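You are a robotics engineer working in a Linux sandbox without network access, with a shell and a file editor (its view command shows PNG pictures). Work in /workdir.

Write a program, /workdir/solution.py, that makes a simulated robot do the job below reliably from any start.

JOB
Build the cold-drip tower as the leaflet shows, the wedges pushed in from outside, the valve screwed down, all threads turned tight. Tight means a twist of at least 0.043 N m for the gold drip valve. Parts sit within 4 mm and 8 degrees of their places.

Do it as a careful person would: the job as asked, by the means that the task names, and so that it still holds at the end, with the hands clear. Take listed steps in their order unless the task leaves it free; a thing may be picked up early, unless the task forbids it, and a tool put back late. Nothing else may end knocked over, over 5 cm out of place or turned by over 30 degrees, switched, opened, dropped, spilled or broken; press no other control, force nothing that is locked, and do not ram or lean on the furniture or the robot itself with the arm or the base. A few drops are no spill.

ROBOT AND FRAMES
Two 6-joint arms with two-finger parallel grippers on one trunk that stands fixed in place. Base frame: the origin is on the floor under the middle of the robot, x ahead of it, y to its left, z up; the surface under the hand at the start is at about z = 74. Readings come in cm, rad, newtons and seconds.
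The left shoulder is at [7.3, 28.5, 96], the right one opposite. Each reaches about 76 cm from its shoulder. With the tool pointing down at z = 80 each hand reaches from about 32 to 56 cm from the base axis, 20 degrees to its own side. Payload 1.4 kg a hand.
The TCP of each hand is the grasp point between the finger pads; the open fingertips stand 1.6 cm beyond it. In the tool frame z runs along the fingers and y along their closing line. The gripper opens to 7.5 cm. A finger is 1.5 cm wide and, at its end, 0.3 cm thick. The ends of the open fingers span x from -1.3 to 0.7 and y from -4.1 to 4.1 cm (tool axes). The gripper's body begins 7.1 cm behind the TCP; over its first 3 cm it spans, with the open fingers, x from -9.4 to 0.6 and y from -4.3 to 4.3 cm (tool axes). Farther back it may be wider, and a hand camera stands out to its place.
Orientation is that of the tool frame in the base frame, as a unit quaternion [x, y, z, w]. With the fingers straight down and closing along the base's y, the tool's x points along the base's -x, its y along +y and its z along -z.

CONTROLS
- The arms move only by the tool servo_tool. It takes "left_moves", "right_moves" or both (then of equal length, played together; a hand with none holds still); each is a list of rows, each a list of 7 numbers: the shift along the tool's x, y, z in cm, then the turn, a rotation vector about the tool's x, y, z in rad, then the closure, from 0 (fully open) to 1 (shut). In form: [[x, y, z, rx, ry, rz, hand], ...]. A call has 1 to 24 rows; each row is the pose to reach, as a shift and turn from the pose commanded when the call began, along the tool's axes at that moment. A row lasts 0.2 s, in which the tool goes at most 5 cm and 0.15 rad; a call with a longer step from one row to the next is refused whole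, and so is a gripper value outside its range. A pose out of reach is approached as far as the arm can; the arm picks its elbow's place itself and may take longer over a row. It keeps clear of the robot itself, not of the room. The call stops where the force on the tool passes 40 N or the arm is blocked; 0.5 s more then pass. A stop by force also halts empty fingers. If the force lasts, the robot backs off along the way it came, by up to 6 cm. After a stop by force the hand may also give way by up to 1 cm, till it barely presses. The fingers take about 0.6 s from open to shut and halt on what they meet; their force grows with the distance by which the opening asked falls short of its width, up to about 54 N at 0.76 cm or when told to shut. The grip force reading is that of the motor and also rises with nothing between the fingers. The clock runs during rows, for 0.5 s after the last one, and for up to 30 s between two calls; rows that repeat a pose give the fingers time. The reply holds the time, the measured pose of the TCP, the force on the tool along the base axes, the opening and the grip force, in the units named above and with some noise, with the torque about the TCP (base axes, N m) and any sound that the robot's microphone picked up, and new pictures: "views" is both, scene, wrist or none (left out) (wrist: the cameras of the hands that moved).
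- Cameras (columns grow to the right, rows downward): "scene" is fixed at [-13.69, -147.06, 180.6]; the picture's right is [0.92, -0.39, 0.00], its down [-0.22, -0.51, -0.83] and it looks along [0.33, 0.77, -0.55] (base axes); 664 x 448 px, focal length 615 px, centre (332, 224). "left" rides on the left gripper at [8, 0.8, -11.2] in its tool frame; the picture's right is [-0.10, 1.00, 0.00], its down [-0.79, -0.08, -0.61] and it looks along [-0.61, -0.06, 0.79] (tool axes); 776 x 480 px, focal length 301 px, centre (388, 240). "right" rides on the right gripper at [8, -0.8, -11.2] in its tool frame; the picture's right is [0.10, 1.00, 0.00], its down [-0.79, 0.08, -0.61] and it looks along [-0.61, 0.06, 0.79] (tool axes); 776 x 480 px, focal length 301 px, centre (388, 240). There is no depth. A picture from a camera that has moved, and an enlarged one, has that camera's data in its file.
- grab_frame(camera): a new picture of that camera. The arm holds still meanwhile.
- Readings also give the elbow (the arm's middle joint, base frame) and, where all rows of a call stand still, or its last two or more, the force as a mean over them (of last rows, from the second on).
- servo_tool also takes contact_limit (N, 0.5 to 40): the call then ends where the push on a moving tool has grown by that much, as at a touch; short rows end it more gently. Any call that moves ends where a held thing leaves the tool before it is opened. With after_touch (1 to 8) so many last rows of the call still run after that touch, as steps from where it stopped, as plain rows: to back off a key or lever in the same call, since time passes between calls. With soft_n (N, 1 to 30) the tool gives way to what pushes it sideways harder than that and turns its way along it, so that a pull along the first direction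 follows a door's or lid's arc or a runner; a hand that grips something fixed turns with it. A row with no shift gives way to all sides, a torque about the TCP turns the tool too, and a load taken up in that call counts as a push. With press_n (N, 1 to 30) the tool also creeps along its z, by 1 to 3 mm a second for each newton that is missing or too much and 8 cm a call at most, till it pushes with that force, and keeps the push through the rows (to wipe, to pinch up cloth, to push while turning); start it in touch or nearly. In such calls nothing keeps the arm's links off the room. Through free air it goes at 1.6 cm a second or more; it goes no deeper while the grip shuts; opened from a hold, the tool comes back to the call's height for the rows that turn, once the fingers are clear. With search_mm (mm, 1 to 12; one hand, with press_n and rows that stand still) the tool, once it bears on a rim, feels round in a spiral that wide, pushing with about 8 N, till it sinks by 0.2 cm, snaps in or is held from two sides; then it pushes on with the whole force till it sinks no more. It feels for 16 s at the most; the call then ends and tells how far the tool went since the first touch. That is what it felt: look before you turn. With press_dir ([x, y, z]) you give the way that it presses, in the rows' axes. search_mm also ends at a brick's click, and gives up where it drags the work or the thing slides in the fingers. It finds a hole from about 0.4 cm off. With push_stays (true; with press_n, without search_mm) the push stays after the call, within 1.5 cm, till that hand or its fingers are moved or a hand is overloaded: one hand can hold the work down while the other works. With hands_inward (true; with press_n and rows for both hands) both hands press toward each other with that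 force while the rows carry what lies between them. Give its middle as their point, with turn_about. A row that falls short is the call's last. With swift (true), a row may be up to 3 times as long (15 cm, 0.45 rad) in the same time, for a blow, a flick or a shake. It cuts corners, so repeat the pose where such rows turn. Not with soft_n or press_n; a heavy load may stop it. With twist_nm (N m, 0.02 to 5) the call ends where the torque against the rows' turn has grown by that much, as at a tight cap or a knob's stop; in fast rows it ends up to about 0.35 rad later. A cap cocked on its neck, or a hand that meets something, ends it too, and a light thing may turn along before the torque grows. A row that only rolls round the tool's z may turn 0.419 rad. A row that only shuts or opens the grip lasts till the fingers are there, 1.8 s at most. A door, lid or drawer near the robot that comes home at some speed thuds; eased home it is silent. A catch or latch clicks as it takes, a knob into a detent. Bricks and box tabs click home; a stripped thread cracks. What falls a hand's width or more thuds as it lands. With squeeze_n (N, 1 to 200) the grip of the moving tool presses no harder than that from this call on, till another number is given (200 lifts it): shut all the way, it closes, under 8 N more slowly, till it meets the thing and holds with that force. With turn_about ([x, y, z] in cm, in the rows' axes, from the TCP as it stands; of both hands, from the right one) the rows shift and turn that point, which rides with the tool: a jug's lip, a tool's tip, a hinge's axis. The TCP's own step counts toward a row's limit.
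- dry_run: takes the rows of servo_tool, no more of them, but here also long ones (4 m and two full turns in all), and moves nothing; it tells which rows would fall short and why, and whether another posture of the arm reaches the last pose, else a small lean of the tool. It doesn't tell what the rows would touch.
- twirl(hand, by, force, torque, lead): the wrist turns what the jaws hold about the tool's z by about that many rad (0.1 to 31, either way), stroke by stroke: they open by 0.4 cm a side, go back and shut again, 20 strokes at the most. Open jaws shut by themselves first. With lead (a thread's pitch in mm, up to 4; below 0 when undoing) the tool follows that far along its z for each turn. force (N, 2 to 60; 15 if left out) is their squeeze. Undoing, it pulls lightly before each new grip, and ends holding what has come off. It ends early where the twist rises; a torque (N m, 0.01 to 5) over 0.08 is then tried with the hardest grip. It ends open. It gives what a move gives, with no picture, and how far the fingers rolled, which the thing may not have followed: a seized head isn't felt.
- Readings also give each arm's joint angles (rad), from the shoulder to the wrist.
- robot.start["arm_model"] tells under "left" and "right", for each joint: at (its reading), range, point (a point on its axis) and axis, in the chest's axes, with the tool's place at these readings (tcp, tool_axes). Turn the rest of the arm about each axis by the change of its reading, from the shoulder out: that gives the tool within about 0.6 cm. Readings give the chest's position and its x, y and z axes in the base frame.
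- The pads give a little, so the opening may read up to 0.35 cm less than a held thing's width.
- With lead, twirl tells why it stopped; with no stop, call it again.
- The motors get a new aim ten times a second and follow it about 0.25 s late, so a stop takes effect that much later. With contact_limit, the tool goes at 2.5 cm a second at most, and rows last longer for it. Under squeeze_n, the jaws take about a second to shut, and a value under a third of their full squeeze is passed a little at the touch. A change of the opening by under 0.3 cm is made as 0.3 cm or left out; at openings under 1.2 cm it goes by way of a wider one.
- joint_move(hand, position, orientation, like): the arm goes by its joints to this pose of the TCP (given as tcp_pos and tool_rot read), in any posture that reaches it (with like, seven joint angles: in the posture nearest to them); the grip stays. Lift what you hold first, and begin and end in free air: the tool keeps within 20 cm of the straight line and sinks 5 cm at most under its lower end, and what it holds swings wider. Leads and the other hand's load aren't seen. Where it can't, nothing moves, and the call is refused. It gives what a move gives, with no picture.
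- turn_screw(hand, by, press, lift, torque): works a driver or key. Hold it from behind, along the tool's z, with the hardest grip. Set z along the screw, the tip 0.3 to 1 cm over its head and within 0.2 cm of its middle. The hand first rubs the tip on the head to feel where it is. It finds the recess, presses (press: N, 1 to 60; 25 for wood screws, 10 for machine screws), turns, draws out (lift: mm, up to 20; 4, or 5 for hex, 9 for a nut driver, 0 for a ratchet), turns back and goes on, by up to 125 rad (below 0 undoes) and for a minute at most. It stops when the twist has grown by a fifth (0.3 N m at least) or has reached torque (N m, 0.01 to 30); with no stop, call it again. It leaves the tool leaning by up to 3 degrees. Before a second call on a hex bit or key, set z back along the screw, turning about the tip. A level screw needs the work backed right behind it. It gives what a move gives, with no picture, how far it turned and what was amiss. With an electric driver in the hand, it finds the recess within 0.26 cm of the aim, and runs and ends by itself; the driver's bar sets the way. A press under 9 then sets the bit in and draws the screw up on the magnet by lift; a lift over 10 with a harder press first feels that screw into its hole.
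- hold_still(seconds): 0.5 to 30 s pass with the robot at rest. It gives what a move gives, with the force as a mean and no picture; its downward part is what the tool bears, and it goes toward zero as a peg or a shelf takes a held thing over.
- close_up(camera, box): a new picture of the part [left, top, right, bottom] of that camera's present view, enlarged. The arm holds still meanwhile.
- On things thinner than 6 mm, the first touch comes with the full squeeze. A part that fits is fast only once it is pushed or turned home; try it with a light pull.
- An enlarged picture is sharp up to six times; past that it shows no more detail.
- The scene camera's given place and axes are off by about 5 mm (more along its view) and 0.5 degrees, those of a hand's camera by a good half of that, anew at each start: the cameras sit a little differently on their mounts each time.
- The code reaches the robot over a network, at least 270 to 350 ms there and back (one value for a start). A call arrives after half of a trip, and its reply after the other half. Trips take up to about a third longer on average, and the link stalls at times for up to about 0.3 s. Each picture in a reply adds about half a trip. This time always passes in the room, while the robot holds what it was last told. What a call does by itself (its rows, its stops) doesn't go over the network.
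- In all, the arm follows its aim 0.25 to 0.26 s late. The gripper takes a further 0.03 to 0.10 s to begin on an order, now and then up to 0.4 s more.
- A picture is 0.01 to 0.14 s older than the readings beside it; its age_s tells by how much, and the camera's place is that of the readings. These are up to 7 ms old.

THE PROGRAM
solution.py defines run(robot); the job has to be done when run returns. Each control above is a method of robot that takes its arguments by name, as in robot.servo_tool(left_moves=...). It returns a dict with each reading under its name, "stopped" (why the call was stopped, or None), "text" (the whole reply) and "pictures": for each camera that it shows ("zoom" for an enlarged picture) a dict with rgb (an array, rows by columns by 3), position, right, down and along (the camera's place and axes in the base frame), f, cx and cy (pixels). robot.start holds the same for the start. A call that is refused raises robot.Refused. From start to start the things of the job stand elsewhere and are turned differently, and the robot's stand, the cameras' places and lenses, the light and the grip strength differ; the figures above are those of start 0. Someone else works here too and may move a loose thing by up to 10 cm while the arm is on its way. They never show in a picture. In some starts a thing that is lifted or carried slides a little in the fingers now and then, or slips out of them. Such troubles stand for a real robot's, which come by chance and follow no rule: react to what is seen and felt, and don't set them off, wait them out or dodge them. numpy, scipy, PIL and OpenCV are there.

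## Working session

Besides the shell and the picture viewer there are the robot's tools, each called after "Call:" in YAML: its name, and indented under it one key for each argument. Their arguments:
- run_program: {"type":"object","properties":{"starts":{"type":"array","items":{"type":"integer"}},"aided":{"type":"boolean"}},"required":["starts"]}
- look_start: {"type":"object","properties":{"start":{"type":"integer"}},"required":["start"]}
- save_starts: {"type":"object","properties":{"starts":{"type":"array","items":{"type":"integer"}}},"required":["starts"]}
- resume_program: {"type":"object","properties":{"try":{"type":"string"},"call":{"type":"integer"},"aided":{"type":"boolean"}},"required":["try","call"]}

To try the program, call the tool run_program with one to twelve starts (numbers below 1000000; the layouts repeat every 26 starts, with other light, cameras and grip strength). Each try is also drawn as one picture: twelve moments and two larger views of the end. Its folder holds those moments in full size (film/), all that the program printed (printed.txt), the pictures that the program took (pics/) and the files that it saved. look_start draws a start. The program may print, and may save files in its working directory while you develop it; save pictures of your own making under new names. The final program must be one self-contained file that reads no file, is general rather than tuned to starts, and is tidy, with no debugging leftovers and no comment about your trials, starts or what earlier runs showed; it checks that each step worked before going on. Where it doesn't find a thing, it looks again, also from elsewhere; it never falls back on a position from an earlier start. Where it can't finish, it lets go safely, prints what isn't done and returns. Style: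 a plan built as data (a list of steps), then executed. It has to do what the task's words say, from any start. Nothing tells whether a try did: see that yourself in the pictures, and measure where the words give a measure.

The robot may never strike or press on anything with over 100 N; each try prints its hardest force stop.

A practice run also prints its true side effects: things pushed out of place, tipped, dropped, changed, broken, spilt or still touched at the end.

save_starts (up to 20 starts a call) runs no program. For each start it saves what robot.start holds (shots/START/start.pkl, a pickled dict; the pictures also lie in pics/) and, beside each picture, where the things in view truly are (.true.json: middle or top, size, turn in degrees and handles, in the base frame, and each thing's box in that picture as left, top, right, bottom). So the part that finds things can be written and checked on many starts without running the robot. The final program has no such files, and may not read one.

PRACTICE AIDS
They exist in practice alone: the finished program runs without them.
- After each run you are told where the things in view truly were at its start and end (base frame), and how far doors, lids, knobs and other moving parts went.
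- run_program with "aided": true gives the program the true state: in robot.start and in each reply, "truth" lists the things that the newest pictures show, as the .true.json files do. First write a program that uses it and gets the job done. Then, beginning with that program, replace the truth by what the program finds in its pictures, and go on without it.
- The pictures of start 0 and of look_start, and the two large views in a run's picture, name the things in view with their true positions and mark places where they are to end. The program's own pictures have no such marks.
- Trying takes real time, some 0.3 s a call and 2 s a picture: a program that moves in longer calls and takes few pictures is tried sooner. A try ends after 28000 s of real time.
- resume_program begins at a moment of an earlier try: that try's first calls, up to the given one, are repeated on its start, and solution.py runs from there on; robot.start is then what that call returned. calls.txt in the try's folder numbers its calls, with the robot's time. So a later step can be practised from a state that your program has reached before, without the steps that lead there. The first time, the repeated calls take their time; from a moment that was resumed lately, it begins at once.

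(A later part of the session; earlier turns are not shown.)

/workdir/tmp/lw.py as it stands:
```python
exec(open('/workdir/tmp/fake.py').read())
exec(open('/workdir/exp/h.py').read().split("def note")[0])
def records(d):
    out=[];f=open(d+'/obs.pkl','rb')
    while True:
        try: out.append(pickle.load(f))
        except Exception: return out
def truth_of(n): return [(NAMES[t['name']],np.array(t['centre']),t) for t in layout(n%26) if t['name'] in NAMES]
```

```bash
cd /workdir && cat src/52_grasps.py; sed -n 1,141p src/50_planning.py
```

```text
# ---------------------------------------------------------------- ways to hold the parts, and their seats

Grasp = namedtuple('Grasp', 'tool width cost spare rough', defaults=(1.5, False))
Grasp.__doc__ = """The tool's pose in a part's frame, the part's width there, a penalty, and how much wider the fingers open.
A rough grasp may turn the part, and only serves to bring it to a better spot."""
PAD = np.array([0.1, 0, 1.0])
TILTS, BACK_TILTS = (-15, 0, 10, 20, 30, 38, 45, 50), (-42, -28)
STANDOFF, HOVER, KNOB_OPENING = 5.0, 1.2, 5.0


def pinch(point, heading, tilt, width, cost=0.0):
    axes = tool_axes(heading * DEG, tilt * DEG)
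    return Grasp(pose(point - axes @ PAD, axes), width, cost)


def pinches(lowest, width, tilts=BACK_TILTS + TILTS, x=0.0, headings=(0,), cost=0.0):
    """Grasps whose fingertips come down to a height on the part; those that show it from aside are preferred."""
    return [pinch((x, 0, lowest + 0.6 * np.cos(tilt * DEG) + 0.55 * np.sin(abs(tilt) * DEG)), heading, tilt, width,
                  cost + abs(tilt - 25) / 100) for tilt in tilts for heading in headings]


def slot_pinches(lowest, width, tilts, x, cost=0.0):
    """Grasps along a board with one fingertip in a slot."""
    return [grasp._replace(spare=0.8) for grasp in pinches(lowest, width, tilts, x, (90, -90), cost)]


GRASPS = {
    'base': slot_pinches(0.7, 2.63, TILTS[1:7], x=9.19),
    'upright': [pinch((0, 0, height), 90, tilt, 1.2, tilt / 100)
                for height, tilt in ((19.5, 10), (19, 25), (17.5, 40), (16, 55), (14, 70), (13, 85))],
    'short shelf': pinches(0.25, 5.8, (0, 4, 8), x=-4.5) + pinches(0.25, 5.8, (20, 35, 45), x=-3.0)
    + pinches(0.3, 5.8, (47, 50), x=-8.3, cost=0.5) + slot_pinches(0.35, 4.42, (10, 22, 35), x=4.32, cost=2.0),
    'long shelf': pinches(0.25, 5.8, TILTS[:7]) + pinches(0.25, 5.8, TILTS[1:7], x=-3.5, cost=0.3)
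    + slot_pinches(0.45, 4.42, (22,), x=4.32, cost=3.0),
    'wedge': pinches(0.3, 1.6, x=-1.0) + pinches(0.7, 1.6, TILTS[1:7], x=-1.4, headings=(180,), cost=0.6)
    + pinches(1.0, 2.0, TILTS[1:7], x=-1.0, headings=(90, -90), cost=3.0)
    + [grasp._replace(rough=True) for grasp in pinches(0.9, 2.05, (-42, -28, -14, 0, 20, 38, 50), -1.0, range(0, 360, 20), 5.0)],
    'dish': pinches(0.62, 5.8),
    'carafe': pinches(2.3, 5.0),
    'collar': pinches(0.7, 4.8),
    'brewing glass': pinches(3.4, 5.6, TILTS + (60,)),
    'basket': pinches(3.9, 5.6, TILTS + (60,)),
    'spreader': pinches(0.65, 1.56),
    'blue glass': pinches(4.2, 5.6, TILTS + (60,)),
    'lid': pinches(0.8, 5.6),
    'valve': [pinch(KNOB * Z, 0, tilt, 2.6) for tilt in (60, 72, 84, 96, 108, 120, 130, -45, -60, -75, -90)],
}
CLAMPS = pinches(0.95, 3.2, TILTS[1:] + (60,), x=-0.4, headings=(90, -90))
SQUEEZES = {'base': 60, 'upright': 35, 'short shelf': 45, 'long shelf': 45}

UPRIGHTS = ('first upright', 'second upright')
Seat = namedtuple('Seat', 'name kind on local gates way short', defaults=(Z, 0.0))
Seat.__doc__ = """A part's place: its pose in the frames of the parts it sits on, and the way out of it.  Each gate is a
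distance along that way where the fit gets narrower, with the error that may be left there; short is where it is let go."""


def seat_pose(seat, poses, out=0.0):
    """The pose of a part some way out of its seat; poses maps the names of the parts in place to their poses."""
    local = seat.local @ pose(out * seat.way)
    if seat.on == UPRIGHTS:
        a, b = (carry(poses[name], local[:3, 3]) for name in UPRIGHTS)
        return pose((a + b) / 2, turn(Z * np.arctan2(b[1] - a[1], b[0] - a[0])))
    if len(seat.on) == 2:
        shelf, post = (poses[name] for name in seat.on)
        local = shifted(local, carry(inverse(shelf) @ post, (UPPER_SHOULDER + 1.6) * Z) * (1, 1, 0))
    return poses[seat.on[0]] @ local if seat.on else local


def on_table(kind, x, y, yaw):
    where = resting(kind, x, y, yaw)
    where[2, 3] = TABLE if kind != 'valve' else where[2, 3]
    return Seat('the table', kind, (), where, ((0.3, 0.4),), where[2, :3])


def turns_of(kind):
    """The turns about its own axis that leave a part as it was."""
    count = 24 if SHAPES[kind].round else KINDS[kind].turns
    return np.array([flat_pose(0, 0, 2 * np.pi * i / count, 0) for i in range(count)])


def opening_for(grasp, letting_go=False):
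    return min(grasp.width + (0.8 if letting_go else grasp.spare), FULL_OPENING)


def backed(tools, distance):
    return tools @ pose(-distance * Z)


def blinded(arm, tools):
    """Whether the robot's deck hides the goal from a hand's camera on its way to these tool poses."""
    goals = tools[..., :3, 3]
    rays = (backed(tools, 10.0) @ arm.camera.local)[..., :3, 3] - goals
    share = (DECK.high[2] - goals[..., 2]) / np.maximum(rays[..., 2], 0.1)
    return (share > 0) & (share < 1) & (goals[..., 0] + share * rays[..., 0] < DECK.high[0] + 0.8)


def strain_of(arm, tools, room, margin):
    """What tool poses cost for little room, little margin in the joints, a blocked view and likeness to poses that went wrong."""
    snags = sum(np.exp(-(((tools - snag)[..., :3, :] * (2, 2, 2, 0.15)) ** 2).sum((-1, -2))) for snag in arm.snags)
    return 6 * np.exp(-np.maximum(room, -1) / 0.35) + 4 * np.exp(-np.maximum(margin, -0.2) / 0.06) + 3 * snags + 12 * blinded(arm, tools)


def grasp_costs(arm, kind, grasps, stations, things, letting_go=False, exact=False):
    """What each grasp and turn costs for a part that passes some poses and is taken or left at the first of them.

    things maps obstacles to their poses."""
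    tools = np.array(stations) @ (turns_of(kind) @ np.array([grasp.tool for grasp in grasps])[:, None])[:, :, None]
    joints = arm.solve(np.concatenate([tools, backed(tools[:, :, :1], STANDOFF / 2), backed(tools[:, :, :1], STANDOFF)], 2))
    margin, room = arm.margin(joints).min(2), np.full(tools.shape[:2], -1.0)
    for i, grasp in enumerate(grasps):
        possible = margin[i] > -0.05
        if possible.any() and not (exact and grasp.rough):
            space = Space(arm, things, opening_for(grasp, letting_go))
            room[i, possible] = space.clearance(joints[i, possible], 2.5, wary=True).reshape(possible.sum(), -1).min(1)
    return strain_of(arm, tools[:, :, 0], room, margin) + [[grasp.cost / 2] for grasp in grasps]


def taking_costs(arm, thing, where, things):
    return grasp_costs(arm, thing.kind, GRASPS[thing.kind], [where, shifted(where, 3 * Z)], things)


def giving_costs(arm, seat, poses, things, grasps=None):
    stations = [seat_pose(seat, poses, out) for out in np.linspace(seat.short, seat.gates[0][0] + 0.5, 3)]
    stations.append(shifted(stations[-1], HOVER * Z))
    return grasp_costs(arm, seat.kind, grasps or GRASPS[seat.kind], stations, things, letting_go=True, exact=bool(seat.on))


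def clamping_costs(arm, wedge, things):
    return grasp_costs(arm, 'wedge', CLAMPS, [wedge], things)[:, 0]


def best_stroke(arms, valve, things):
    """The cost, the arm, the grasp and the angle of the best way to turn the knob of a valve at a pose."""
    options, step = [], 10
    for arm, tilt in itertools.product(arms, (10, 20, 30, 40, 50, 60)):
        grasps = pinches(7.45, 2.6, [tilt], headings=range(0, -480, -step))
        tools = valve @ np.array([grasp.tool for grasp in grasps])
        joints = arm.solve(np.array([tools, pose(0.8 * Z) @ tools, backed(tools, 3.0)]))
        margin = arm.margin(joints).min(0)
        fine = margin > 0.1
        if fine.any():
            fine[fine] = Space(arm, things, KNOB_OPENING).clearance(joints[0, fine]) > 1.5
        for first in range(360 // step):
            span = max(np.cumprod(fine[first:first + 13]).sum() - 1, 0) * step
            options.append((240 / (span + 10) + tilt / 60 - min(margin[first], 0.4), arm, grasps[first], span * DEG))
    return min(options, key=lambda option: option[0])


Move = namedtuple('Move', 'cost arm grasp turn')
TOO_COSTLY = 7.0


def best_move(arms, kind, taking, giving):
    """The best arm, grasp and turn to take a part with, from each arm's costs at the two ends."""
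    totals = np.array([a.min(1) + b.min(1) for a, b in zip(taking, giving)])
    side, grasp = np.unravel_index(totals.argmin(), totals.shape)
    return Move(totals.min(), arms[side], GRASPS[kind][grasp], turns_of(kind)[taking[side][grasp].argmin()])


SEATS = {seat.name: seat for seat in (
    Seat('first upright', 'upright', ('base',), pose((-SLOT_AT, 0, 0.4)), ((1.6, 0.07),)),
    Seat('second upright', 'upright', ('base',), pose((SLOT_AT, 0, 0.4)), ((1.6, 0.07),)),
    Seat('dish', 'dish', ('base',), pose(1.55 * Z), ((0.45, 0.09),)),
    Seat('carafe', 'carafe', ('dish',), pose(0.4 * Z), ((1.1, 0.12),)),
    Seat('collar', 'collar', ('carafe',), pose(5.4 * Z), ((0.8, 0.07),)),
    Seat('short shelf', 'short shelf', UPRIGHTS, pose(LOWER_SHOULDER * Z), ((12.6, 0.09), (9.5, 0.1))),
    Seat('brewing glass', 'brewing glass', ('short shelf',), pose(-1.4 * Z), ((2.6, 0.15),)),
    Seat('basket', 'basket', ('brewing glass',), pose(1.46 * Z), ((3.84, 0.25), (1.04, 0.12))),
    Seat('spreader', 'spreader', ('basket',), pose(4.05 * Z), ((0.65, 0.12),)),
    Seat('long shelf', 'long shelf', UPRIGHTS, pose(UPPER_SHOULDER * Z), ((3.1, 0.09),)),
    Seat('first wedge', 'wedge', ('long shelf', 'first upright'), flat_pose(-0.6, 0, 0, 1.28), ((2.4, 0.07),), -X, 1.0),
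    Seat('second wedge', 'wedge', ('long shelf', 'second upright'), flat_pose(0.6, 0, np.pi, 1.28), ((2.4, 0.07),), -X, 1.0),
    Seat('blue glass', 'blue glass', ('long shelf',), pose(-1.4 * Z), ((2.6, 0.15),)),
    Seat('lid', 'lid', ('blue glass',), pose(6.78 * Z), ((0.72, 0.06),)),
    Seat('valve', 'valve', ('lid',), pose(-5.18 * Z), ((6.95, 0.1),), Z, 0.25),
)}


# ---------------------------------------------------------------- keeping clear

DECK = Shape([box(-25, 16.5, 43, 78.6, 88.0)], lines=box_lines(-25, 16.5, 43, 78.6, 88.0))
TRUNK = Shape([*DECK.boxes, box(-25, 11, 43, 70, 79), box(-25, 7, 7, 70, 170)], lines=box_lines(-25, 16.5, 43, 70, 170))
SHOULDER_ROOM, TRUNK_GUARD, CRUISING_HEIGHT = 8.5, 0.5, 9.0
JOINT_LEVERS = np.array([45, 45, 45, 30, 22, 16])


class Space:
    """The room as one arm meets it, with a given opening and load; things maps each obstacle to its pose."""

    def __init__(self, arm, things, opening=None, load=None, other=None):
        self.arm, self.opening, self.load = arm, opening, load
        self.solids = [(thing.shape, inverse(where)) for thing, where in things.items()]
        self.other = other.balls(other.joints, load=load_of(other)) if other else None

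    def clearance(self, joints, enough=3.0, wary=False):
        """The least distance to anything for each row of joint angles, told up to enough.

        A wary count makes less of the distances of what is not steered by sight: all but the fingertips and the load."""
        centres, radii = self.arm.balls(joints, self.opening, self.load)
        gaps = np.minimum(centres[..., 2] - TABLE - radii, enough)
        hand = slice(len(radii) - sum(map(len, LINK_BALLS.values())))
        own = np.linalg.norm(centres[:, hand, :2] - self.arm.tool.outer[:2, 3], axis=2) - SHOULDER_ROOM - radii[hand]
        gaps[:, hand] = np.minimum(gaps[:, hand], np.minimum(own, self.from_guard(joints, centres[:, hand]) - radii[hand]))
        low, high = centres.min((0, 1)), centres.max((0, 1))
        for shape, back in self.solids + [(TRUNK, np.eye(4))]:
            middle = back[:3, :3].T @ (shape.middle - back[:3, 3])
            if np.linalg.norm(middle - np.clip(middle, low, high)) > shape.radius + enough + 4:
                continue
            local = centres @ back[:3, :3].T + back[:3, 3]
            near = np.maximum(shape.low - local, local - shape.high).max(2) < enough + radii
            gaps[near] = np.minimum(gaps[near], shape.distance(local[near]) - np.broadcast_to(radii, near.shape)[near])
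        if self.other:
            for centre, radius in zip(*coarse(self.other[0][0], self.other[1])):
                gaps = np.minimum(gaps, np.linalg.norm(centres - centre, axis=2) - radii - radius - 1.5)
        return (gaps * np.where(wary & (radii > 0.45), 0.6, 1.0)).min(1)

    def from_guard(self, joints, points):
        """How far rows of points of the hand are from the zone about the trunk that the robot, going by its readings, keeps out of."""
        arm, result, near = self.arm, np.full(points.shape[:2], np.inf), (points[..., 0] < 25) & (points[..., 2] < 97)
        rows = near.any(1)
        if rows.any():
            joints = np.reshape(joints, (-1, 6))[rows]
            as_read = arm.nominal_shoulder @ chain(arm.tool.readings_for(joints))[:, 6] @ np.linalg.inv(arm.tool.outer @ chain(joints)[:, 6])
            points = points[rows] @ as_read[:, :3, :3].swapaxes(1, 2) + as_read[:, None, :3, 3]
            result[near] = TRUNK.distance(points[near[rows]]) - TRUNK_GUARD
        return result

    def height(self, joints):
        """How far the lowest point is above the table, for each row of joint angles."""
        centres, radii = self.arm.balls(joints, self.opening, self.load)
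        return (centres[..., 2] - radii).min(1) - TABLE

    def passable(self, a, b, clear):
        """Whether all postures on the straight way between two are clear."""
        path = np.linspace(a, b, 3 + int(np.abs(b - a) @ JOINT_LEVERS / 2.0))
        return clear(path[::4]) and clear(path)

    def route(self, goal, widening):
        """Postures to pass on a way to the goal that keeps clear of what is known, and above what may not be.

        The room that it keeps grows, from what there is at its ends, at the rate of widening."""
        start = self.arm.joints
        ends = np.array([start, goal])
        room, height = self.clearance(ends) - 0.15, self.height(ends) - 0.3

        def clear(path):
            away = np.linalg.norm((path[:, None] - ends) * JOINT_LEVERS, axis=2)
            return ((self.height(path) >= np.minimum((height + 0.2 * np.maximum(away - 8, 0)).min(1), CRUISING_HEIGHT)).all()
                    and (self.clearance(path) >= np.minimum((room + widening * np.maximum(away - 3, 0)).min(1), 2.2)).all())

        if self.passable(start, goal, clear):
            return [goal]
        random, trees = self.arm.world.random, [[(start, None)], [(goal, None)]]
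        for attempt in range(450):
            if attempt == 40:
                for tree in trees:
                    tree += self.escapes(tree[0], clear)
            grown, other = trees[attempt % 2], trees[1 - attempt % 2]
            share, wildness = random.uniform() ** 2, 0.1 + attempt % 150 / 200
            near = grown[random.integers(len(grown)) * (attempt > 40)][0]
            via = near + share * (other[0][0] - near) + wildness * random.normal(size=6) * (1, 1, 1, 1, 0.5, 1)
            via += random.uniform() * np.array([0, -0.7, 0.5, 0, 0, 0])
            if self.arm.margin(via[None])[0] < 0.02 or not clear(via[None]):
                continue
            links = [min(tree, key=lambda node: np.abs(node[0] - via).sum()) for tree in (grown, other)]
            if not self.passable(links[0][0], via, clear):
                continue
            grown.append((via, links[0]))
            if self.passable(via, links[1][0], clear):
                way = branch(grown[-1])[::-1] + branch(links[1])
                return self.shortened(way[::-1] if attempt % 2 else way, clear)
        raise Blocked(f'there is no clear way for the {self.arm.side} arm')

    def escapes(self, root, clear):
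        """Nodes of the postures that straight moves of the tool lead to from a root's posture."""
        nodes, tool = [], self.arm.tool.outer @ chain(root[0])[0, 6]
        for direction in [Z, -tool[:3, 2], *level_ways(tool), *unit(np.array(level_ways(tool)) + Z)]:
            node = root
            for via in self.arm.solve(np.array([shifted(tool, distance * direction) for distance in (3, 6, 10, 15, 20)])):
                if self.arm.margin(via[None])[0] < 0.02 or not self.passable(node[0], via, clear):
                    break
                node = (via, node)
                nodes.append(node)
        return nodes

    def shortened(self, way, clear):
        result = [0]
        while result[-1] < len(way) - 1:
            result.append(next(i for i in range(len(way) - 1, result[-1], -1)
                               if i == result[-1] + 1 or self.passable(way[result[-1]], way[i], clear)))
        return [way[i] for i in result[1:]]


def level_ways(tool):
    """Level directions, square and oblique to the fingers' closing line."""
    return [turn(Z * angle) @ unit(tool[:3, 1] * (1, 1, 0)) for angle in np.arange(8) * np.pi / 4]


def branch(node):
    return [node[0]] + (branch(node[1]) if node[1] else [])


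def coarse(centres, radii):
    """Fewer, larger balls that cover the given ones."""
    result, left = [], np.ones(len(radii), bool)
    while left.any():
        i = np.flatnonzero(left)[radii[left].argmax()]
        reach = np.linalg.norm(centres - centres[i], axis=1) + radii
        covered = left & (reach <= max(radii[i], 3.0) + 0.5)
        result.append((centres[i], reach[covered].max()))
        left &= ~covered
    return map(np.array, zip(*result))


def load_of(arm):
    """Points of what an arm holds, in its tool's frame."""
    return carry(arm.held.local, arm.held.shape.hull) if arm.held else None
```

```bash
cd /workdir && cat tmp/q24.py; python3 tmp/q24.py 29 2>&1 | cut -c1-220 | tail -30; grep -n "SEATS" -A32 src/20_shapes.py | sed -n 1,60p
```

```text
"""all slips: widths and heights around them"""
exec(open('/workdir/tmp/lw.py').read())
for d in sorted(glob.glob('/workdir/runs/0[234]*_start*')):
    if not os.path.exists(d+'/log.txt') or 'left the tool' not in open(d+'/log.txt').read() or d.split('/')[-1]<(sys.argv+['0'])[1]: continue
    R=[r for r in records(d) if r[0]=='call'];L=open(d+'/log.txt').read().split('\n')
    for i,r in enumerate(R):
        s=r[4].get('stopped') or ''
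        if 'left the tool' in s:
            side='left' if 'left hand' in s else 'right';k=side=='right';g=max(j for j in range(i) if R[j][3].get('squeeze_n'))
            pk=[l for l in L if ' PICK ' in l and int(l[:4])<=r[1]][-1].split('PICK')[1].split(side)[0]
            print(d.split('/')[-1],r[1],pk,'sq',R[g][3]['squeeze_n'],'t+%.0f'%(r[4]['time']-R[g][4]['time']),'rise %.1f'%(r[6][k][2,3]-R[g][6][k][2,3]),'w',[x[4][side+'_width'] for x in R[i-1:i+4]],'ff',[x[4][side+'_finger_force'] for x in R[i-1:i+4]],[x[4].get('sound') for x in R[i:i+2] if x[4].get('sound')])
```

```bash
cd /workdir && python3 tmp/q24.py 029 2>&1 | cut -c1-260 | tail -30; grep -h "left the tool" runs/038*/log.txt | cut -c1-260; grep -n "^SHAPES" -A62 src/20_shapes.py | cut -c1-200
```

```text
031_start5 672  long shelf  sq 45 t+3 rise 3.2 w [5.7, 1.22, 0.06, 0.06, 0.06] ff [40.4, 0.1, 0.1, 0.1, 0.0] []
035_start18 554  short shelf  sq 45 t+5 rise 6.8 w [5.78, 1.84, 0.0, 0.0, 0.0] ff [41.5, 0.0, 23.8, 24.8, 24.6] []
038_start30 441  carafe  sq 25 t+3 rise 3.2 w [4.86, 3.26, 3.26, 3.26, 3.26] ff [26.3, 22.5, 22.6, 22.4, 22.5] []
038_start30 1539  carafe  sq 25 t+1278 rise 20.4 w [3.26, 0.0, 0.0, 0.0, 0.0] ff [22.5, 40.6, 40.8, 40.9, 40.9] []
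038_start31 313  dish  sq 25 t+3 rise 2.7 w [5.68, 3.7, 1.72, 0.0, 0.0] ff [21.9, 0.1, 0.1, 31.5, 30.9] []
038_start31 1081  valve  sq 25 t+4 rise 3.0 w [2.44, 0.0, 0.0, 0.0, 0.0] ff [22.3, 44.7, 44.7, 44.7, 44.8] []
038_start35 1158  blue glass  sq 25 t+93 rise 23.1 w [5.48, 1.73, 0.0, 0.0, 0.0] ff [23.3, 0.1, 26.5, 26.3, 27.1] []
038_start38 464  collar  sq 25 t+3 rise 3.0 w [4.64, 2.65, 0.48, 0.0, 0.0] ff [21.3, 0.0, 0.2, 22.3, 22.4] []
 441  715.1 !! servo_tool stopped in row 9 (right hand): the held thing left the tool; the commanded pose is now the measured one None
 442  716.1 TROUBLE the right arm was stopped: stopped in row 9 (right hand): the held thing left the tool; the commanded pose is now the measured one
1539 1989.8 !! servo_tool stopped in row 10 (right hand): the held thing left the tool; the commanded pose is now the measured one None
1540 1990.8 TROUBLE the right arm was stopped: stopped in row 10 (right hand): the held thing left the tool; the commanded pose is now the measured one
 313  457.0 !! servo_tool stopped in row 9 (right hand): the held thing left the tool; the commanded pose is now the measured one None
 314  458.1 TROUBLE the right arm was stopped: stopped in row 9 (right hand): the held thing left the tool; the commanded pose is now the measured one
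1081 1654.5 !! servo_tool stopped in row 9 (right hand): the held thing left the tool; the commanded pose is now the measured one None
1082 1655.5 TROUBLE the right arm was stopped: stopped in row 9 (right hand): the held thing left the tool; the commanded pose is now the measured one
1158 1855.9 !! servo_tool stopped in row 10 (right hand): the held thing left the tool; the commanded pose is now the measured one None
1159 1857.0 TROUBLE the right arm was stopped: stopped in row 10 (right hand): the held thing left the tool; the commanded pose is now the measured one
 464  754.7 !! servo_tool stopped in row 10 (left hand): the held thing left the tool; the commanded pose is now the measured one None
 465  755.7 TROUBLE the left arm was stopped: stopped in row 10 (left hand): the held thing left the tool; the commanded pose is now the measured one
188:SHAPES = {
189-    'base': board(10.5, 5.5, 2.0, 1.565, 0.35, 3.02, 1.55),
190-    'upright': upright(),
191-    'short shelf': board(9.0, 2.9, 1.2, 1.865, 0, 2.18, 0),
192-    'long shelf': board(10.5, 2.9, 1.2, 1.165, 0, 2.18, 0),
193-    'wedge': wedge(),
194-    'dish': turned([(0, 0), (2.8, 0), (2.9, 0.1), (2.9, 1.48), (2.74, 1.48), (2.66, 0.4), (0, 0.4)], (3, 4, 5)),
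195-    'carafe': turned([(0, 0), (2.26, 0), (2.5, 0.29), (2.5, 4.06), (2.27, 4.54), (1.98, 5.14), (1.7, 5.44), (1.7, 6.2), (1.44, 6.2),
196-                      (1.44, 5.44), (2.3, 4.0), (2.3, 0.4), (0, 0.4)], (7, 8), clear=True),
197-    'collar': turned([(1.0, 0), (1.3, 0), (1.35, 0.8), (2.4, 0.86), (2.4, 1.9), (2.3, 1.9), (0.98, 1.1)], (4, 6)),
198-    'brewing glass': turned(glass(5.3), (1, 3, 5, 6, 8, 9), clear=True),
199-    'basket': turned([(0, 0), (1.6, 0), (1.6, 2.8), (2.2, 2.8), (2.45, 3.1), (2.45, 3.84), (2.8, 3.84), (2.8, 4.7), (2.76, 4.7),
200-                      (2.76, 4.05), (2.3, 4.05), (2.38, 3.3), (1.51, 2.91), (1.51, 0.3), (0, 0.3)], (7, 10, 11, 12, 13)),
201-    'spreader': turned([(0, 0), (2.45, 0), (2.45, 0.3), (0.6, 0.3), (0.6, 0.8), (0.78, 0.9), (0.78, 1.8), (0.55, 2.0), (0, 2.0)], (2,)),
202-    'blue glass': turned(glass(7.5), (1, 3, 5, 6), clear=True),
203-    'lid': turned([(0.48, 0), (2.45, 0), (2.47, 0.72), (2.8, 0.72), (2.8, 1.63), (2.68, 1.75), (0.54, 1.75), (0.48, 1.65)], (4, 6)),
204-    'valve': turned([(0, 0), (0.15, 0), (0.3, 0.74), (0.3, 7.0), (0.87, 7.0), (0.87, 7.6), (1.3, 7.6), (1.3, 8.72), (0.9, 8.9), (0, 8.9)],
205-                    (4, 6, 7)),
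206-    'rack': Shape([box(-7.5, 7.5, 4.0, 0, 1.95)], lines=box_lines(-7.5, 7.5, 4.0, 0, 1.95)),
207-    'rest': shelf_rest(),
208-    'leaflet': Shape([box(0, 0.3, 21.0, 0, 29.7)], lines=loop([(0, -21.0, 0), (0, 21.0, 0), (0, 21.0, 29.7), (0, -21.0, 29.7)])),
209-    'stand': Shape([box(-2.8, 2.8, 2.8, 0, 0.9), box(-1.29, 1.29, 1.29, 0.9, 8.15)], rings=[(0.4, 8.15)],
210-                   lines=box_lines(-2.8, 2.8, 2.8, 0, 0.9) + box_lines(-1.29, 1.29, 1.29, 0.9, 8.15)),
211-}
```

```bash
cd /workdir && cat src/30_vision.py; grep -n "^class Shape" -A48 src/20_shapes.py; grep -n "^def upright" -A16 src/20_shapes.py; grep -n "SHOULDER" src/20_shapes.py | head -3
```

```text
# ---------------------------------------------------------------- fitting a model to a picture

Fit = namedtuple('Fit', 'pose information support length share')
Fit.__doc__ = """A fitted pose and how well the picture fixes it; the part of the edges in sight that was found,
their length, and what share they are of the thing's edges."""


class View:
    """A picture, the pose of its camera, and the solids that may stand in the line of sight."""

    def __init__(self, picture, camera):
        self.rgb, self.camera = picture['rgb'], camera
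        self.focal, self.centre = picture['f'], np.array([picture['cx'], picture['cy']]) - 0.5
        self.size = np.array(self.rgb.shape[1::-1])
        self.mask = np.zeros(self.rgb.shape[:2], np.uint8)
        self.solids, self.balls = [], np.zeros((0, 4))
        self.levels = {}

    def level(self, scale):
        """The picture with evened-out noise, reduced by a power of two."""
        if scale not in self.levels:
            if scale == 1:
                self.levels[1] = cv2.GaussianBlur(16 * np.sqrt(self.rgb + np.float32(8)), (0, 0), 0.7)
            else:
                self.levels[scale] = cv2.pyrDown(self.level(scale // 2))
        return self.levels[scale]

    @cached_property
    def grain(self):
        """The size of the steps in colour that the noise makes."""
        pixels = (np.mgrid[0.05:0.95:20j, 0.05:0.95:20j].reshape(2, -1).T) * self.size + np.random.default_rng(0).uniform(size=(400, 2))
        return np.median(self.steps(pixels, np.tile((0.8, 0.6), (400, 1)), 0, 1))

    def project(self, points):
        """Pixels and depths of points."""
        local = (points - self.camera[:3, 3]) @ self.camera[:3, :3]
        depth = np.maximum(local[..., 2], 1e-3)
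        return self.centre + self.focal * local[..., :2] / depth[..., None], depth

    def on_level(self, pixels, height):
        """Where the rays of these pixels meet a level plane."""
        flat = (np.asarray(pixels, float) - self.centre) / self.focal
        rays = np.concatenate([flat, np.ones_like(flat[..., :1])], -1) @ self.camera[:3, :3].T
        return self.camera[:3, 3] + rays * (height - self.camera[2, 3]) / np.minimum(rays[..., 2:], -1e-3)

    def shows(self, pixels, margin=4):
        inside = ((pixels >= margin) & (pixels < self.size - margin)).all(-1)
        index = np.clip(pixels, 0, self.size - 1).astype(int)
        return inside & (self.mask[index[..., 1], index[..., 0]] == 0)

    def edges(self, shape, where, gap=4.0, most=320):
        """Visible edge points of a shape, in its frame and about gap pixels apart, their tangents, and the edges' length."""
        eye = carry(inverse(where), self.camera[:3, 3])
        points, tangents = map(np.vstack, zip((shape.points, shape.tangents), shape.outline(eye)))
        shown = np.flatnonzero(self.shows(self.project(carry(where, points))[0]))
        apart = shape.SPACING * self.focal / np.linalg.norm(eye - shape.middle)
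        stride = max(1, int(gap / apart), len(shown) // (2 * most))
        points, tangents = points[shown[::stride]], tangents[shown[::stride]]
        keep = ~shape.hides(points, eye) & (np.abs((unit(points - eye) * tangents).sum(1)) < 0.96)
        outer = carry(where, points)
        rays = unit(outer - self.camera[:3, 3])
        for other, there in self.solids:
            offset = carry(there, other.middle) - self.camera[:3, 3]
            near = keep & (offset @ offset - (rays @ offset) ** 2 < other.radius ** 2)
            if near.any():
                back = inverse(there)
                keep[near] = ~other.hides(carry(back, outer[near]), carry(back, self.camera[:3, 3]))
        offsets = self.balls[:, :3] - self.camera[:3, 3]
        along = rays @ offsets.T
        within = self.balls[:, 3] ** 2 - (offsets ** 2).sum(1) + along ** 2
        length = np.linalg.norm(outer - self.camera[:3, 3], axis=1)[:, None]
        keep &= ~((within > 0) & (along > 0) & (along - np.sqrt(np.abs(within)) < length)).any(1)
        return points[keep], tangents[keep], keep.sum() * stride * shape.SPACING

    def whole_length(self, shape, where):
        """The length of the edges that would show with nothing in the way."""
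        eye = carry(inverse(where), self.camera[:3, 3])
        points = np.vstack([shape.points, shape.outline(eye)[0]])[::7]
        return (~shape.hides(points, eye)).sum() * 7 * shape.SPACING

    def cover(self, points, mask):
        """Marks the hull of points in a mask."""
        pixels, depth = self.project(points)
        if depth.min() > 0.5:
            cv2.fillConvexPoly(mask, cv2.convexHull(np.clip(pixels, -2e4, 2e4).astype(np.int32)), 1)

    def normals(self, shape, where, points, tangents):
        """Pixels of edge points, the edges' normals in the picture, and how far the points move along these
        for a nudge and for a likely error of the shape's size along each axis."""
        outer = carry(where, points)
        pixels, depth = self.project(outer)
        along = unit(self.project(outer + 0.01 * tangents @ where[:3, :3].T)[0] - pixels)
        normal = along[:, ::-1] * (-1, 1)
        flat = (pixels - self.centre) / self.focal
        pull = np.column_stack([normal, -(normal * flat).sum(1)]) @ self.camera[:3, :3].T * (self.focal / depth)[:, None]
        swelling = pull @ where[:3, :3] * np.sign(points - shape.middle)
        if shape.round:
            swelling[:, :2] = (pull @ where[:3, :3] * unit(points * (1, 1, 0))).sum(1, keepdims=True) * (1, 0)
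        return pixels, normal, np.hstack([pull, cross(outer - where[:3, 3], pull), swelling * (0.02 + 0.2 * depth / self.focal)[:, None]])

    def steps(self, pixels, normal, reach, scale):
        """How sharply the colour changes across each edge, pixel by pixel within reach of it."""
        across = np.arange(-reach - 2, reach + 3)[None, :, None] * normal[:, None] + pixels[:, None] / scale
        along = (normal[:, ::-1] * (-1.5, 1.5))[:, None]
        places = np.vstack([across - along, across, across + along]).astype(np.float32)
        colours = cv2.remap(self.level(scale), places, None, cv2.INTER_LINEAR, borderMode=cv2.BORDER_REPLICATE)
        colours = colours.reshape(3, len(pixels), -1, 3).mean(0)
        return np.sqrt(((colours[:, 2:] - colours[:, :-2]) ** 2).mean(2)) / 2


def nearest_edges(steps, spread):
    """For each row of steps, the offset and the strength of the likeliest edge."""
    middle, before, after = steps[:, 1:-1], steps[:, :-2], steps[:, 2:]
    offsets = np.arange(middle.shape[1]) - middle.shape[1] // 2
    peaks = (middle >= before) & (middle > after)
    merit = peaks * np.maximum(middle - 0.5, 0) / (middle + 4) * np.exp(-0.5 * (offsets / spread) ** 2)
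    rows, best = np.arange(len(steps)), merit.argmax(1)
    a, b, c = before[rows, best], middle[rows, best], after[rows, best]
    return offsets[best] + np.clip(0.5 * (a - c) / np.minimum(a - 2 * b + c, -1e-6), -0.5, 0.5), b * (merit[rows, best] > 0)


def rivals(spots, normal, points, tangents, reach, blur):
    """Which edge points were matched to the same spot in the picture as a point of another edge, far behind or before it."""
    i, j = cKDTree(spots).query_pairs(np.hypot(reach, blur), output_type='ndarray').T
    same = (np.abs(((spots[i] - spots[j]) * normal[i]).sum(1)) < blur) & (np.abs((normal[i] * normal[j]).sum(1)) > 0.97)
    same &= np.linalg.norm(cross(points[i] - points[j], tangents[i]), axis=1) > 0.7
    return np.isin(np.arange(len(spots)), [i[same], j[same]])


def size_aside(information):
    """The information about a pose that is left if the shape's size is in doubt."""
    return information[:6, :6] - information[:6, 6:] @ np.linalg.solve(information[6:, 6:] + np.eye(3), information[6:, :6])


def fit_pose(view, shape, start, prior, slack=0.3, centre=None):
    """Fits a shape to a view from a start that is within slack of the truth.

    prior is the information about the pose, which holds around centre (the start if left out)."""
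    where, centre, prior = start, start if centre is None else centre, block_diag(prior, np.eye(3))
    pixels_per_cm = view.focal / np.linalg.norm(carry(start, shape.middle) - view.camera[:3, 3])
    spread = max(slack * pixels_per_cm, 2.0)
    for spread in np.geomspace(spread, 1.3, 3 + int(2 * np.log2(spread / 1.3))):
        scale = 2 ** int(np.clip(np.log2(spread / 2.5), 0, 3))
        points, tangents, length = view.edges(shape, where, gap=max(4.0, 2.0 * scale))
        if len(points) < 10:
            return Fit(start, np.zeros((6, 6)), 0.0, 0.0, 0.0)
        pixels, normal, slope = view.normals(shape, where, points, tangents)
        offset, strength = nearest_edges(view.steps(pixels, normal, int(2 * spread / scale) + 1, scale), spread / scale)
        offset, step = offset * scale, np.zeros(9)
        trust = np.minimum(strength / 3, 1) * min(1.0, 25 / len(points)) / ((0.35 * spread) ** 2 + (0.025 * pixels_per_cm) ** 2)
        spots, apart = pixels + normal * offset[:, None], length / len(points)
        trust *= ~rivals(spots, normal, points, tangents, apart * pixels_per_cm, 1.2 * scale)
        away = np.pad(difference(centre, where), (0, 3))
        for width in (1.5, 0.8, 0.5, 0.5):
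            weight = trust / (1 + ((offset - slope @ step) / (width * spread)) ** 2) ** 2
            information = slope.T @ (slope * weight[:, None])
            step = np.linalg.solve(information + prior, slope.T @ (weight * offset) + prior @ away)
        where = nudged(where, step[:6])
    found = (np.abs(offset - slope @ step) < max(1.0, 0.035 * pixels_per_cm)) & (strength > max(1.0, 3 * view.grain))
    spots = np.where(found[:, None], spots, pixels)
    weight = 1 / (cdist(spots, spots) <= 0.55 * apart * pixels_per_cm).sum(1)
    share = (len(points) >= 20) * length / view.whole_length(shape, where)
    return Fit(where, size_aside(information), weight @ found / weight.sum(), weight.sum() * apart, share)


def edge_maps(view, scale):
    """For eight directions of an edge's normal, how strong such an edge is at or near each pixel."""
    key = 'edges', scale
    if key not in view.levels:
        image = view.level(scale)
        gx, gy = cv2.Sobel(image, cv2.CV_32F, 1, 0) / 8, cv2.Sobel(image, cv2.CV_32F, 0, 1) / 8
        xx, xy, yy = (cv2.GaussianBlur(cv2.transform(p, np.full((1, 3), 1 / 3)), (0, 0), 0.7) for p in (gx * gx, gx * gy, gy * gy))
        maps = []
        for a in np.arange(8) * np.pi / 8:
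            contrast = np.sqrt(np.maximum((xx - yy) * np.float32(np.cos(2 * a)) + xy * np.float32(2 * np.sin(2 * a)) - 0.7 * (xx + yy), 0) / 0.3)
            maps.append(cv2.GaussianBlur(contrast / (contrast + 2), (0, 0), 0.8))
        view.levels[key] = (np.array(maps) * 255).astype(np.uint8)
    return view.levels[key]


def match(view, shape, where, shifts, scale):
    """How well the shape's edges meet the picture's, for each shift of its pose."""
    points, tangents, _ = view.edges(shape, where, gap=3.0 * scale, most=90)
    if len(points) < 10:
        return np.zeros(len(shifts))
    normal = view.normals(shape, where, points, tangents)[1]
    bins = np.round(np.arctan2(normal[:, 1], normal[:, 0]) * 8 / np.pi).astype(int) % 8
    maps = edge_maps(view, scale)
    index = view.project(carry(where, points)[None] + shifts[:, None])[0] / scale + 0.5
    columns, rows = (np.clip(index[..., i], 0, maps.shape[2 - i] - 1).astype(int) for i in (0, 1))
    inside = (index > 0).all(2) & (index < maps.shape[:0:-1]).all(2)
    return np.where(inside, maps[bins, rows, columns], 50).mean(1) / 255


def search(view, shape, start, prior, reach, yaws=(0.0,), tries=2):
    """Looks for a shape within reach of a start pose, across the line of sight, and fits it."""
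    ray = carry(start, shape.middle) - view.camera[:3, 3]
    pixel = np.linalg.norm(ray) / view.focal
    scale = 2 ** int(np.clip(np.log2(reach / pixel / 7), 0, np.clip(np.log2(shape.radius / pixel / 12), 0, 3)))
    sideways = unit(cross(ray, Z) + 1e-3 * X)
    onward = cross(Z, sideways) / max(abs(unit(ray)[2]), 0.4) if abs(unit(ray)[2]) > 0.3 else unit(cross(sideways, ray))
    grid = np.arange(-int(reach / pixel / scale), int(reach / pixel / scale) + 1, max(1, int(reach / pixel / scale / 14))) * pixel * scale
    shifts = (grid[:, None, None] * sideways + grid[None, :, None] * onward).reshape(-1, 3)
    starts = [about(carry(start, shape.middle), Z * yaw) @ start for yaw in yaws]
    scores = np.array([match(view, shape, s, shifts, scale) for s in starts])
    fits = []
    for _ in range(tries):
        i, j = np.unravel_index(scores.argmax(), scores.shape)
        fits.append(fit_pose(view, shape, shifted(starts[i], shifts[j]), prior, 2.0 * pixel * scale, start))
        scores[max(i - 1, 0):i + 2, np.linalg.norm(shifts - shifts[j], axis=1) < 3 * pixel * scale] = 0
    return max(fits, key=lambda f: f.support)
5:class Shape:
6-    """A solid of boxes and one profile turned about z, with the edges that a camera can see on it."""
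7-    SPACING = 0.08
8-
9-    def __init__(self, boxes=(), profile=(), lines=(), rings=(), clear=False):
10-        self.boxes = np.array(boxes, float).reshape(-1, 3, 2)
11-        self.profile = np.array(profile, float).reshape(-1, 2)
12-        self.clear, self.rings = clear, rings
13-        self.round = not len(self.boxes)
14-        points, tangents = [], []
15-        for a, b in np.array(lines, float).reshape(-1, 2, 3):
16-            count = max(2, int(np.linalg.norm(b - a) / self.SPACING) - 1)
17-            points.append(a + np.outer(np.arange(1, count + 1) / (count + 1), b - a))
18-            tangents.append(np.tile(unit(b - a), (count, 1)))
19-        for radius, height in rings:
20-            a = np.linspace(0, 2 * np.pi, int(2 * np.pi * radius / self.SPACING), endpoint=False)
21-            points.append(np.column_stack([radius * np.cos(a), radius * np.sin(a), 0 * a + height]))
22-            tangents.append(np.column_stack([-np.sin(a), np.cos(a), 0 * a]))
23-        self.points, self.tangents = np.vstack(points), np.vstack(tangents)
24-        self.labels = np.concatenate([np.full(len(p), i) for i, p in enumerate(points)])
25-        self.walls = np.hstack([self.profile, np.roll(self.profile, -1, axis=0)])
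26-        self.walls = self.walls[self.walls[:, 0] + self.walls[:, 2] > 0]
27-        low, high = self.points.min(0), self.points.max(0)
28-        if self.round:
29-            high = np.array([*[self.profile[:, 0].max()] * 2, self.profile[:, 1].max()])
30-            low = np.array([-high[0], -high[0], self.profile[:, 1].min()])
31-        self.low, self.high = low, high
32-        self.middle, self.radius = (low + high) / 2, np.linalg.norm(high - low) / 2
33-        self.corners = np.array(list(itertools.product(*zip(low, high))))
34-        self.drums = np.array([(max(r0, r1), z0, z1) for r0, z0, r1, z1 in self.walls if z1 > z0 and self.round]).reshape(-1, 3)
35-        self.hull, self.pieces = self.points[::9], [np.array(list(itertools.product(*part))) for part in self.boxes]
36-        if self.round:
37-            a = np.arange(12) * np.pi / 6
38-            self.pieces = [np.vstack([np.column_stack([r * np.cos(a), r * np.sin(a), 0 * a + z]) for r, z in wall.reshape(2, 2)])
39-                           for wall in self.walls if wall[3] > wall[1]]
40-            self.hull = np.vstack(self.pieces)
41-
42-    def distance(self, points):
43-        """How far points (in the shape's frame) lie outside the solid, with turned parts taken as filled."""
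44-        if self.round:
45-            radius, low, high = self.drums.T
46-            beyond = np.stack([np.hypot(points[:, :1], points[:, 1:2]) - radius,
47-                               np.abs(points[:, 2:] - (low + high) / 2) - (high - low) / 2], -1)
48-        else:
49-            beyond = np.abs(points[:, None] - self.boxes.mean(2)) - (self.boxes[..., 1] - self.boxes[..., 0]) / 2
50-        return (np.sqrt((np.maximum(beyond, 0) ** 2).sum(2)) + np.minimum(beyond.max(2), 0)).min(1)
51-
52-    def outline(self, eye):
53-        """Points and tangents of the lines along which the outer turned walls end, seen from the eye."""
145:def upright():
146-    t, chamfer = 0.6, 0.2
147-    stages = [(1.5, 0.0, 1.6), (2.5, 1.6, LOWER_SHOULDER), (1.8, LOWER_SHOULDER, UPPER_SHOULDER), (1.1, UPPER_SHOULDER, 23.8)]
148-    lines = post_lines(-t, t, 1.5, chamfer, 1.6) + frame_lines(-t + chamfer, t - chamfer, 1.5 - chamfer, 0)
149-    lines += post_lines(-t, t, 2.5, 1.6, LOWER_SHOULDER) + frame_lines(-t, t, 2.5, 1.6)
150-    lines += post_lines(-t, t, 1.8, LOWER_SHOULDER, UPPER_SHOULDER - chamfer) + post_lines(-t, t, 1.1, UPPER_SHOULDER, 23.8 - chamfer)
151-    lines += frame_lines(-t + chamfer, t - chamfer, 1.1 - chamfer, 23.8)
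152-    for side in (-1, 1):
153-        lines += [((-t, side * 2.5, LOWER_SHOULDER), (t, side * 2.5, LOWER_SHOULDER))]
154-        lines += [((x, side * 1.8, LOWER_SHOULDER), (x, side * 2.5, LOWER_SHOULDER)) for x in (-t, t)]
155-        lines += [((chamfer - t, side * (1.8 - chamfer), UPPER_SHOULDER), (t - chamfer, side * (1.8 - chamfer), UPPER_SHOULDER))]
156-        lines += loop([(side * t, y, z) for y, z in ((-0.44, 21.88), (0.44, 21.88), (0.44, 22.76), (-0.44, 22.76))])
157-    boxes = [box(-t, t, y, z0, z1 - chamfer * (z1 > 20)) for y, z0, z1 in stages]
158-    boxes[0] = box(-t, t, 1.5, chamfer, 1.6)
159-    return Shape(boxes + [box(chamfer - t, t - chamfer, 1.1 - chamfer, 0, 23.8)], lines=lines)
160-
161-
147:    stages = [(1.5, 0.0, 1.6), (2.5, 1.6, LOWER_SHOULDER), (1.8, LOWER_SHOULDER, UPPER_SHOULDER), (1.1, UPPER_SHOULDER, 23.8)]
149:    lines += post_lines(-t, t, 2.5, 1.6, LOWER_SHOULDER) + frame_lines(-t, t, 2.5, 1.6)
150:    lines += post_lines(-t, t, 1.8, LOWER_SHOULDER, UPPER_SHOULDER - chamfer) + post_lines(-t, t, 1.1, UPPER_SHOULDER, 23.8 - chamfer)
```

```bash
cd /workdir && cat tmp/ov.py | head -60; for s in 35 26 27 28; do grep -E "PICK upright|  held" runs/038_start$s/log.txt | grep -A1 upright | grep -v "^--" | cut -c1-130; done
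```

```text
"""ov.py RUN n1 n2 ... : overlays of the fits made on the pictures of these calls (green seen, red not, yellow out of sight)"""
exec(open('/workdir/tmp/lw.py').read())
FILES={}
def pic_of(d,n):
    F=FILES[d,n];return json.load(open(F[:-3]+'json')),np.array(Image.open(F).convert('RGB'))
def views_of(d):
    V={}
    for r in records(d):
        if r[0]=='view': V[r[1]]=dict(cam=r[2],mask=r[3],balls=r[4],obs=[])
        if r[0]=='obs': V[r[1]]['obs'].append(r[2:])
    F=sorted(glob.glob(d+'/pics/*.png'),key=lambda f:int(os.path.basename(f).split('_')[0]));FILES.update({(d,n):f for n,f in zip(sorted(V)[::-1],F[::-1])})
    return V
def make_view(d,n,v,o=None):
    p,im=pic_of(d,n);view=View({**p,'rgb':im},o[2] if o else np.eye(4));view.mask=cv2.imdecode(v['mask'],0);view.balls=v['balls'].astype(float)
    if o: view.solids=[(SHAPES[k],T.astype(float)) for k,T in o[6]]
    return view
def overlay(d,n,v,width=520):
    view=make_view(d,n,v);im=view.rgb.astype(float);im=(np.clip(im/np.percentile(im,99.5),0,1)**.7*255).astype(np.uint8);s=width/im.shape[1];im=cv2.resize(im,None,fx=s,fy=s,interpolation=cv2.INTER_AREA)
    for o in {o[0]+str(np.round(o[3][:2,3]/3)):o for o in v['obs']}.values():
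        view=make_view(d,n,v,o);T=o[4][0];P=view.project(carry(T,view.edges(SHAPES[o[0]],T,gap=6/s)[0]))[0]
        for u in P: cv2.circle(im,tuple((((u+.5)*s-.5)*16).astype(int).tolist()),12,{True:(0,255,0),False:(255,0,0),None:(255,255,0)}[o[1]],-1,cv2.LINE_AA,4)
    cv2.putText(im,'%d %s '%(n,v['cam'])+' '.join('%s%d'%(o[0][:3],o[4][2]*100) for o in v['obs'][:5]),(3,12),0,.42,(255,255,0),1,cv2.LINE_AA);return im
if __name__=='__main__':
    d=glob.glob('/workdir/runs/*'+sys.argv[1])[0];V=views_of(d);N=[min(V,key=lambda k:abs(k-int(n))) for n in sys.argv[2:]]
    sheet([overlay(d,n,V[n],776 if len(N)<3 else 600 if len(N)<5 else 480) for n in N],2 if len(N)<5 else 3)
 230  383.7 PICK upright left cost 0.42 tilt 25 [46.35 38.23 86.3 ]
 248  412.5   held [ 0.41 -0.4   0.62  0.24  4.53 -2.54] w 1.16
 361  560.3 PICK upright left cost 0.42 tilt 25 [47.58 29.69 86.3 ]
 377  586.9   held [-0.33  0.06  0.79 -0.27  3.57 -0.05] w 1.16
 261  393.7 PICK upright left cost 0.43 tilt 25 [51.2  19.32 86.3 ]
 278  420.6   held [ 0.13  0.41 -0.18 -3.12  1.3  -1.82] w 1.15
 336  500.4 PICK upright left cost 0.57 tilt 40 [52.3  10.26 86.3 ]
 353  526.7   held [-1.62 -0.38  0.62 -0.25 -9.67 -2.76] w 1.15
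 194  239.7 PICK upright left cost 0.57 tilt 40 [59.67 22.56 86.29]
 211  268.5   held [-1.08 -0.61  0.93  0.79 -0.56 -4.94] w 1.16
 245  320.8 PICK upright left cost 0.72 tilt 55 [60.62 13.61 86.29]
 261  347.0   held [-3.05  0.72  0.9  -3.99 -6.52  1.97] w 1.16
  89  132.4 PICK upright left cost 0.57 tilt 40 [58.28 18.45 86.31]
 106  159.2   held [-1.36 -0.51  0.85  1.36 -2.27 -1.15] w 1.15
 143  210.4 PICK upright left cost 0.65 tilt 40 [58.14  9.46 86.29]
 162  239.2   held [ 0.87  0.61  2.52 -6.57 -3.12 -1.61] w 1.15
```

```bash
cd /workdir && python3 tmp/ov.py 038_start35 243 248 377 254
```

```text
(no output)
```

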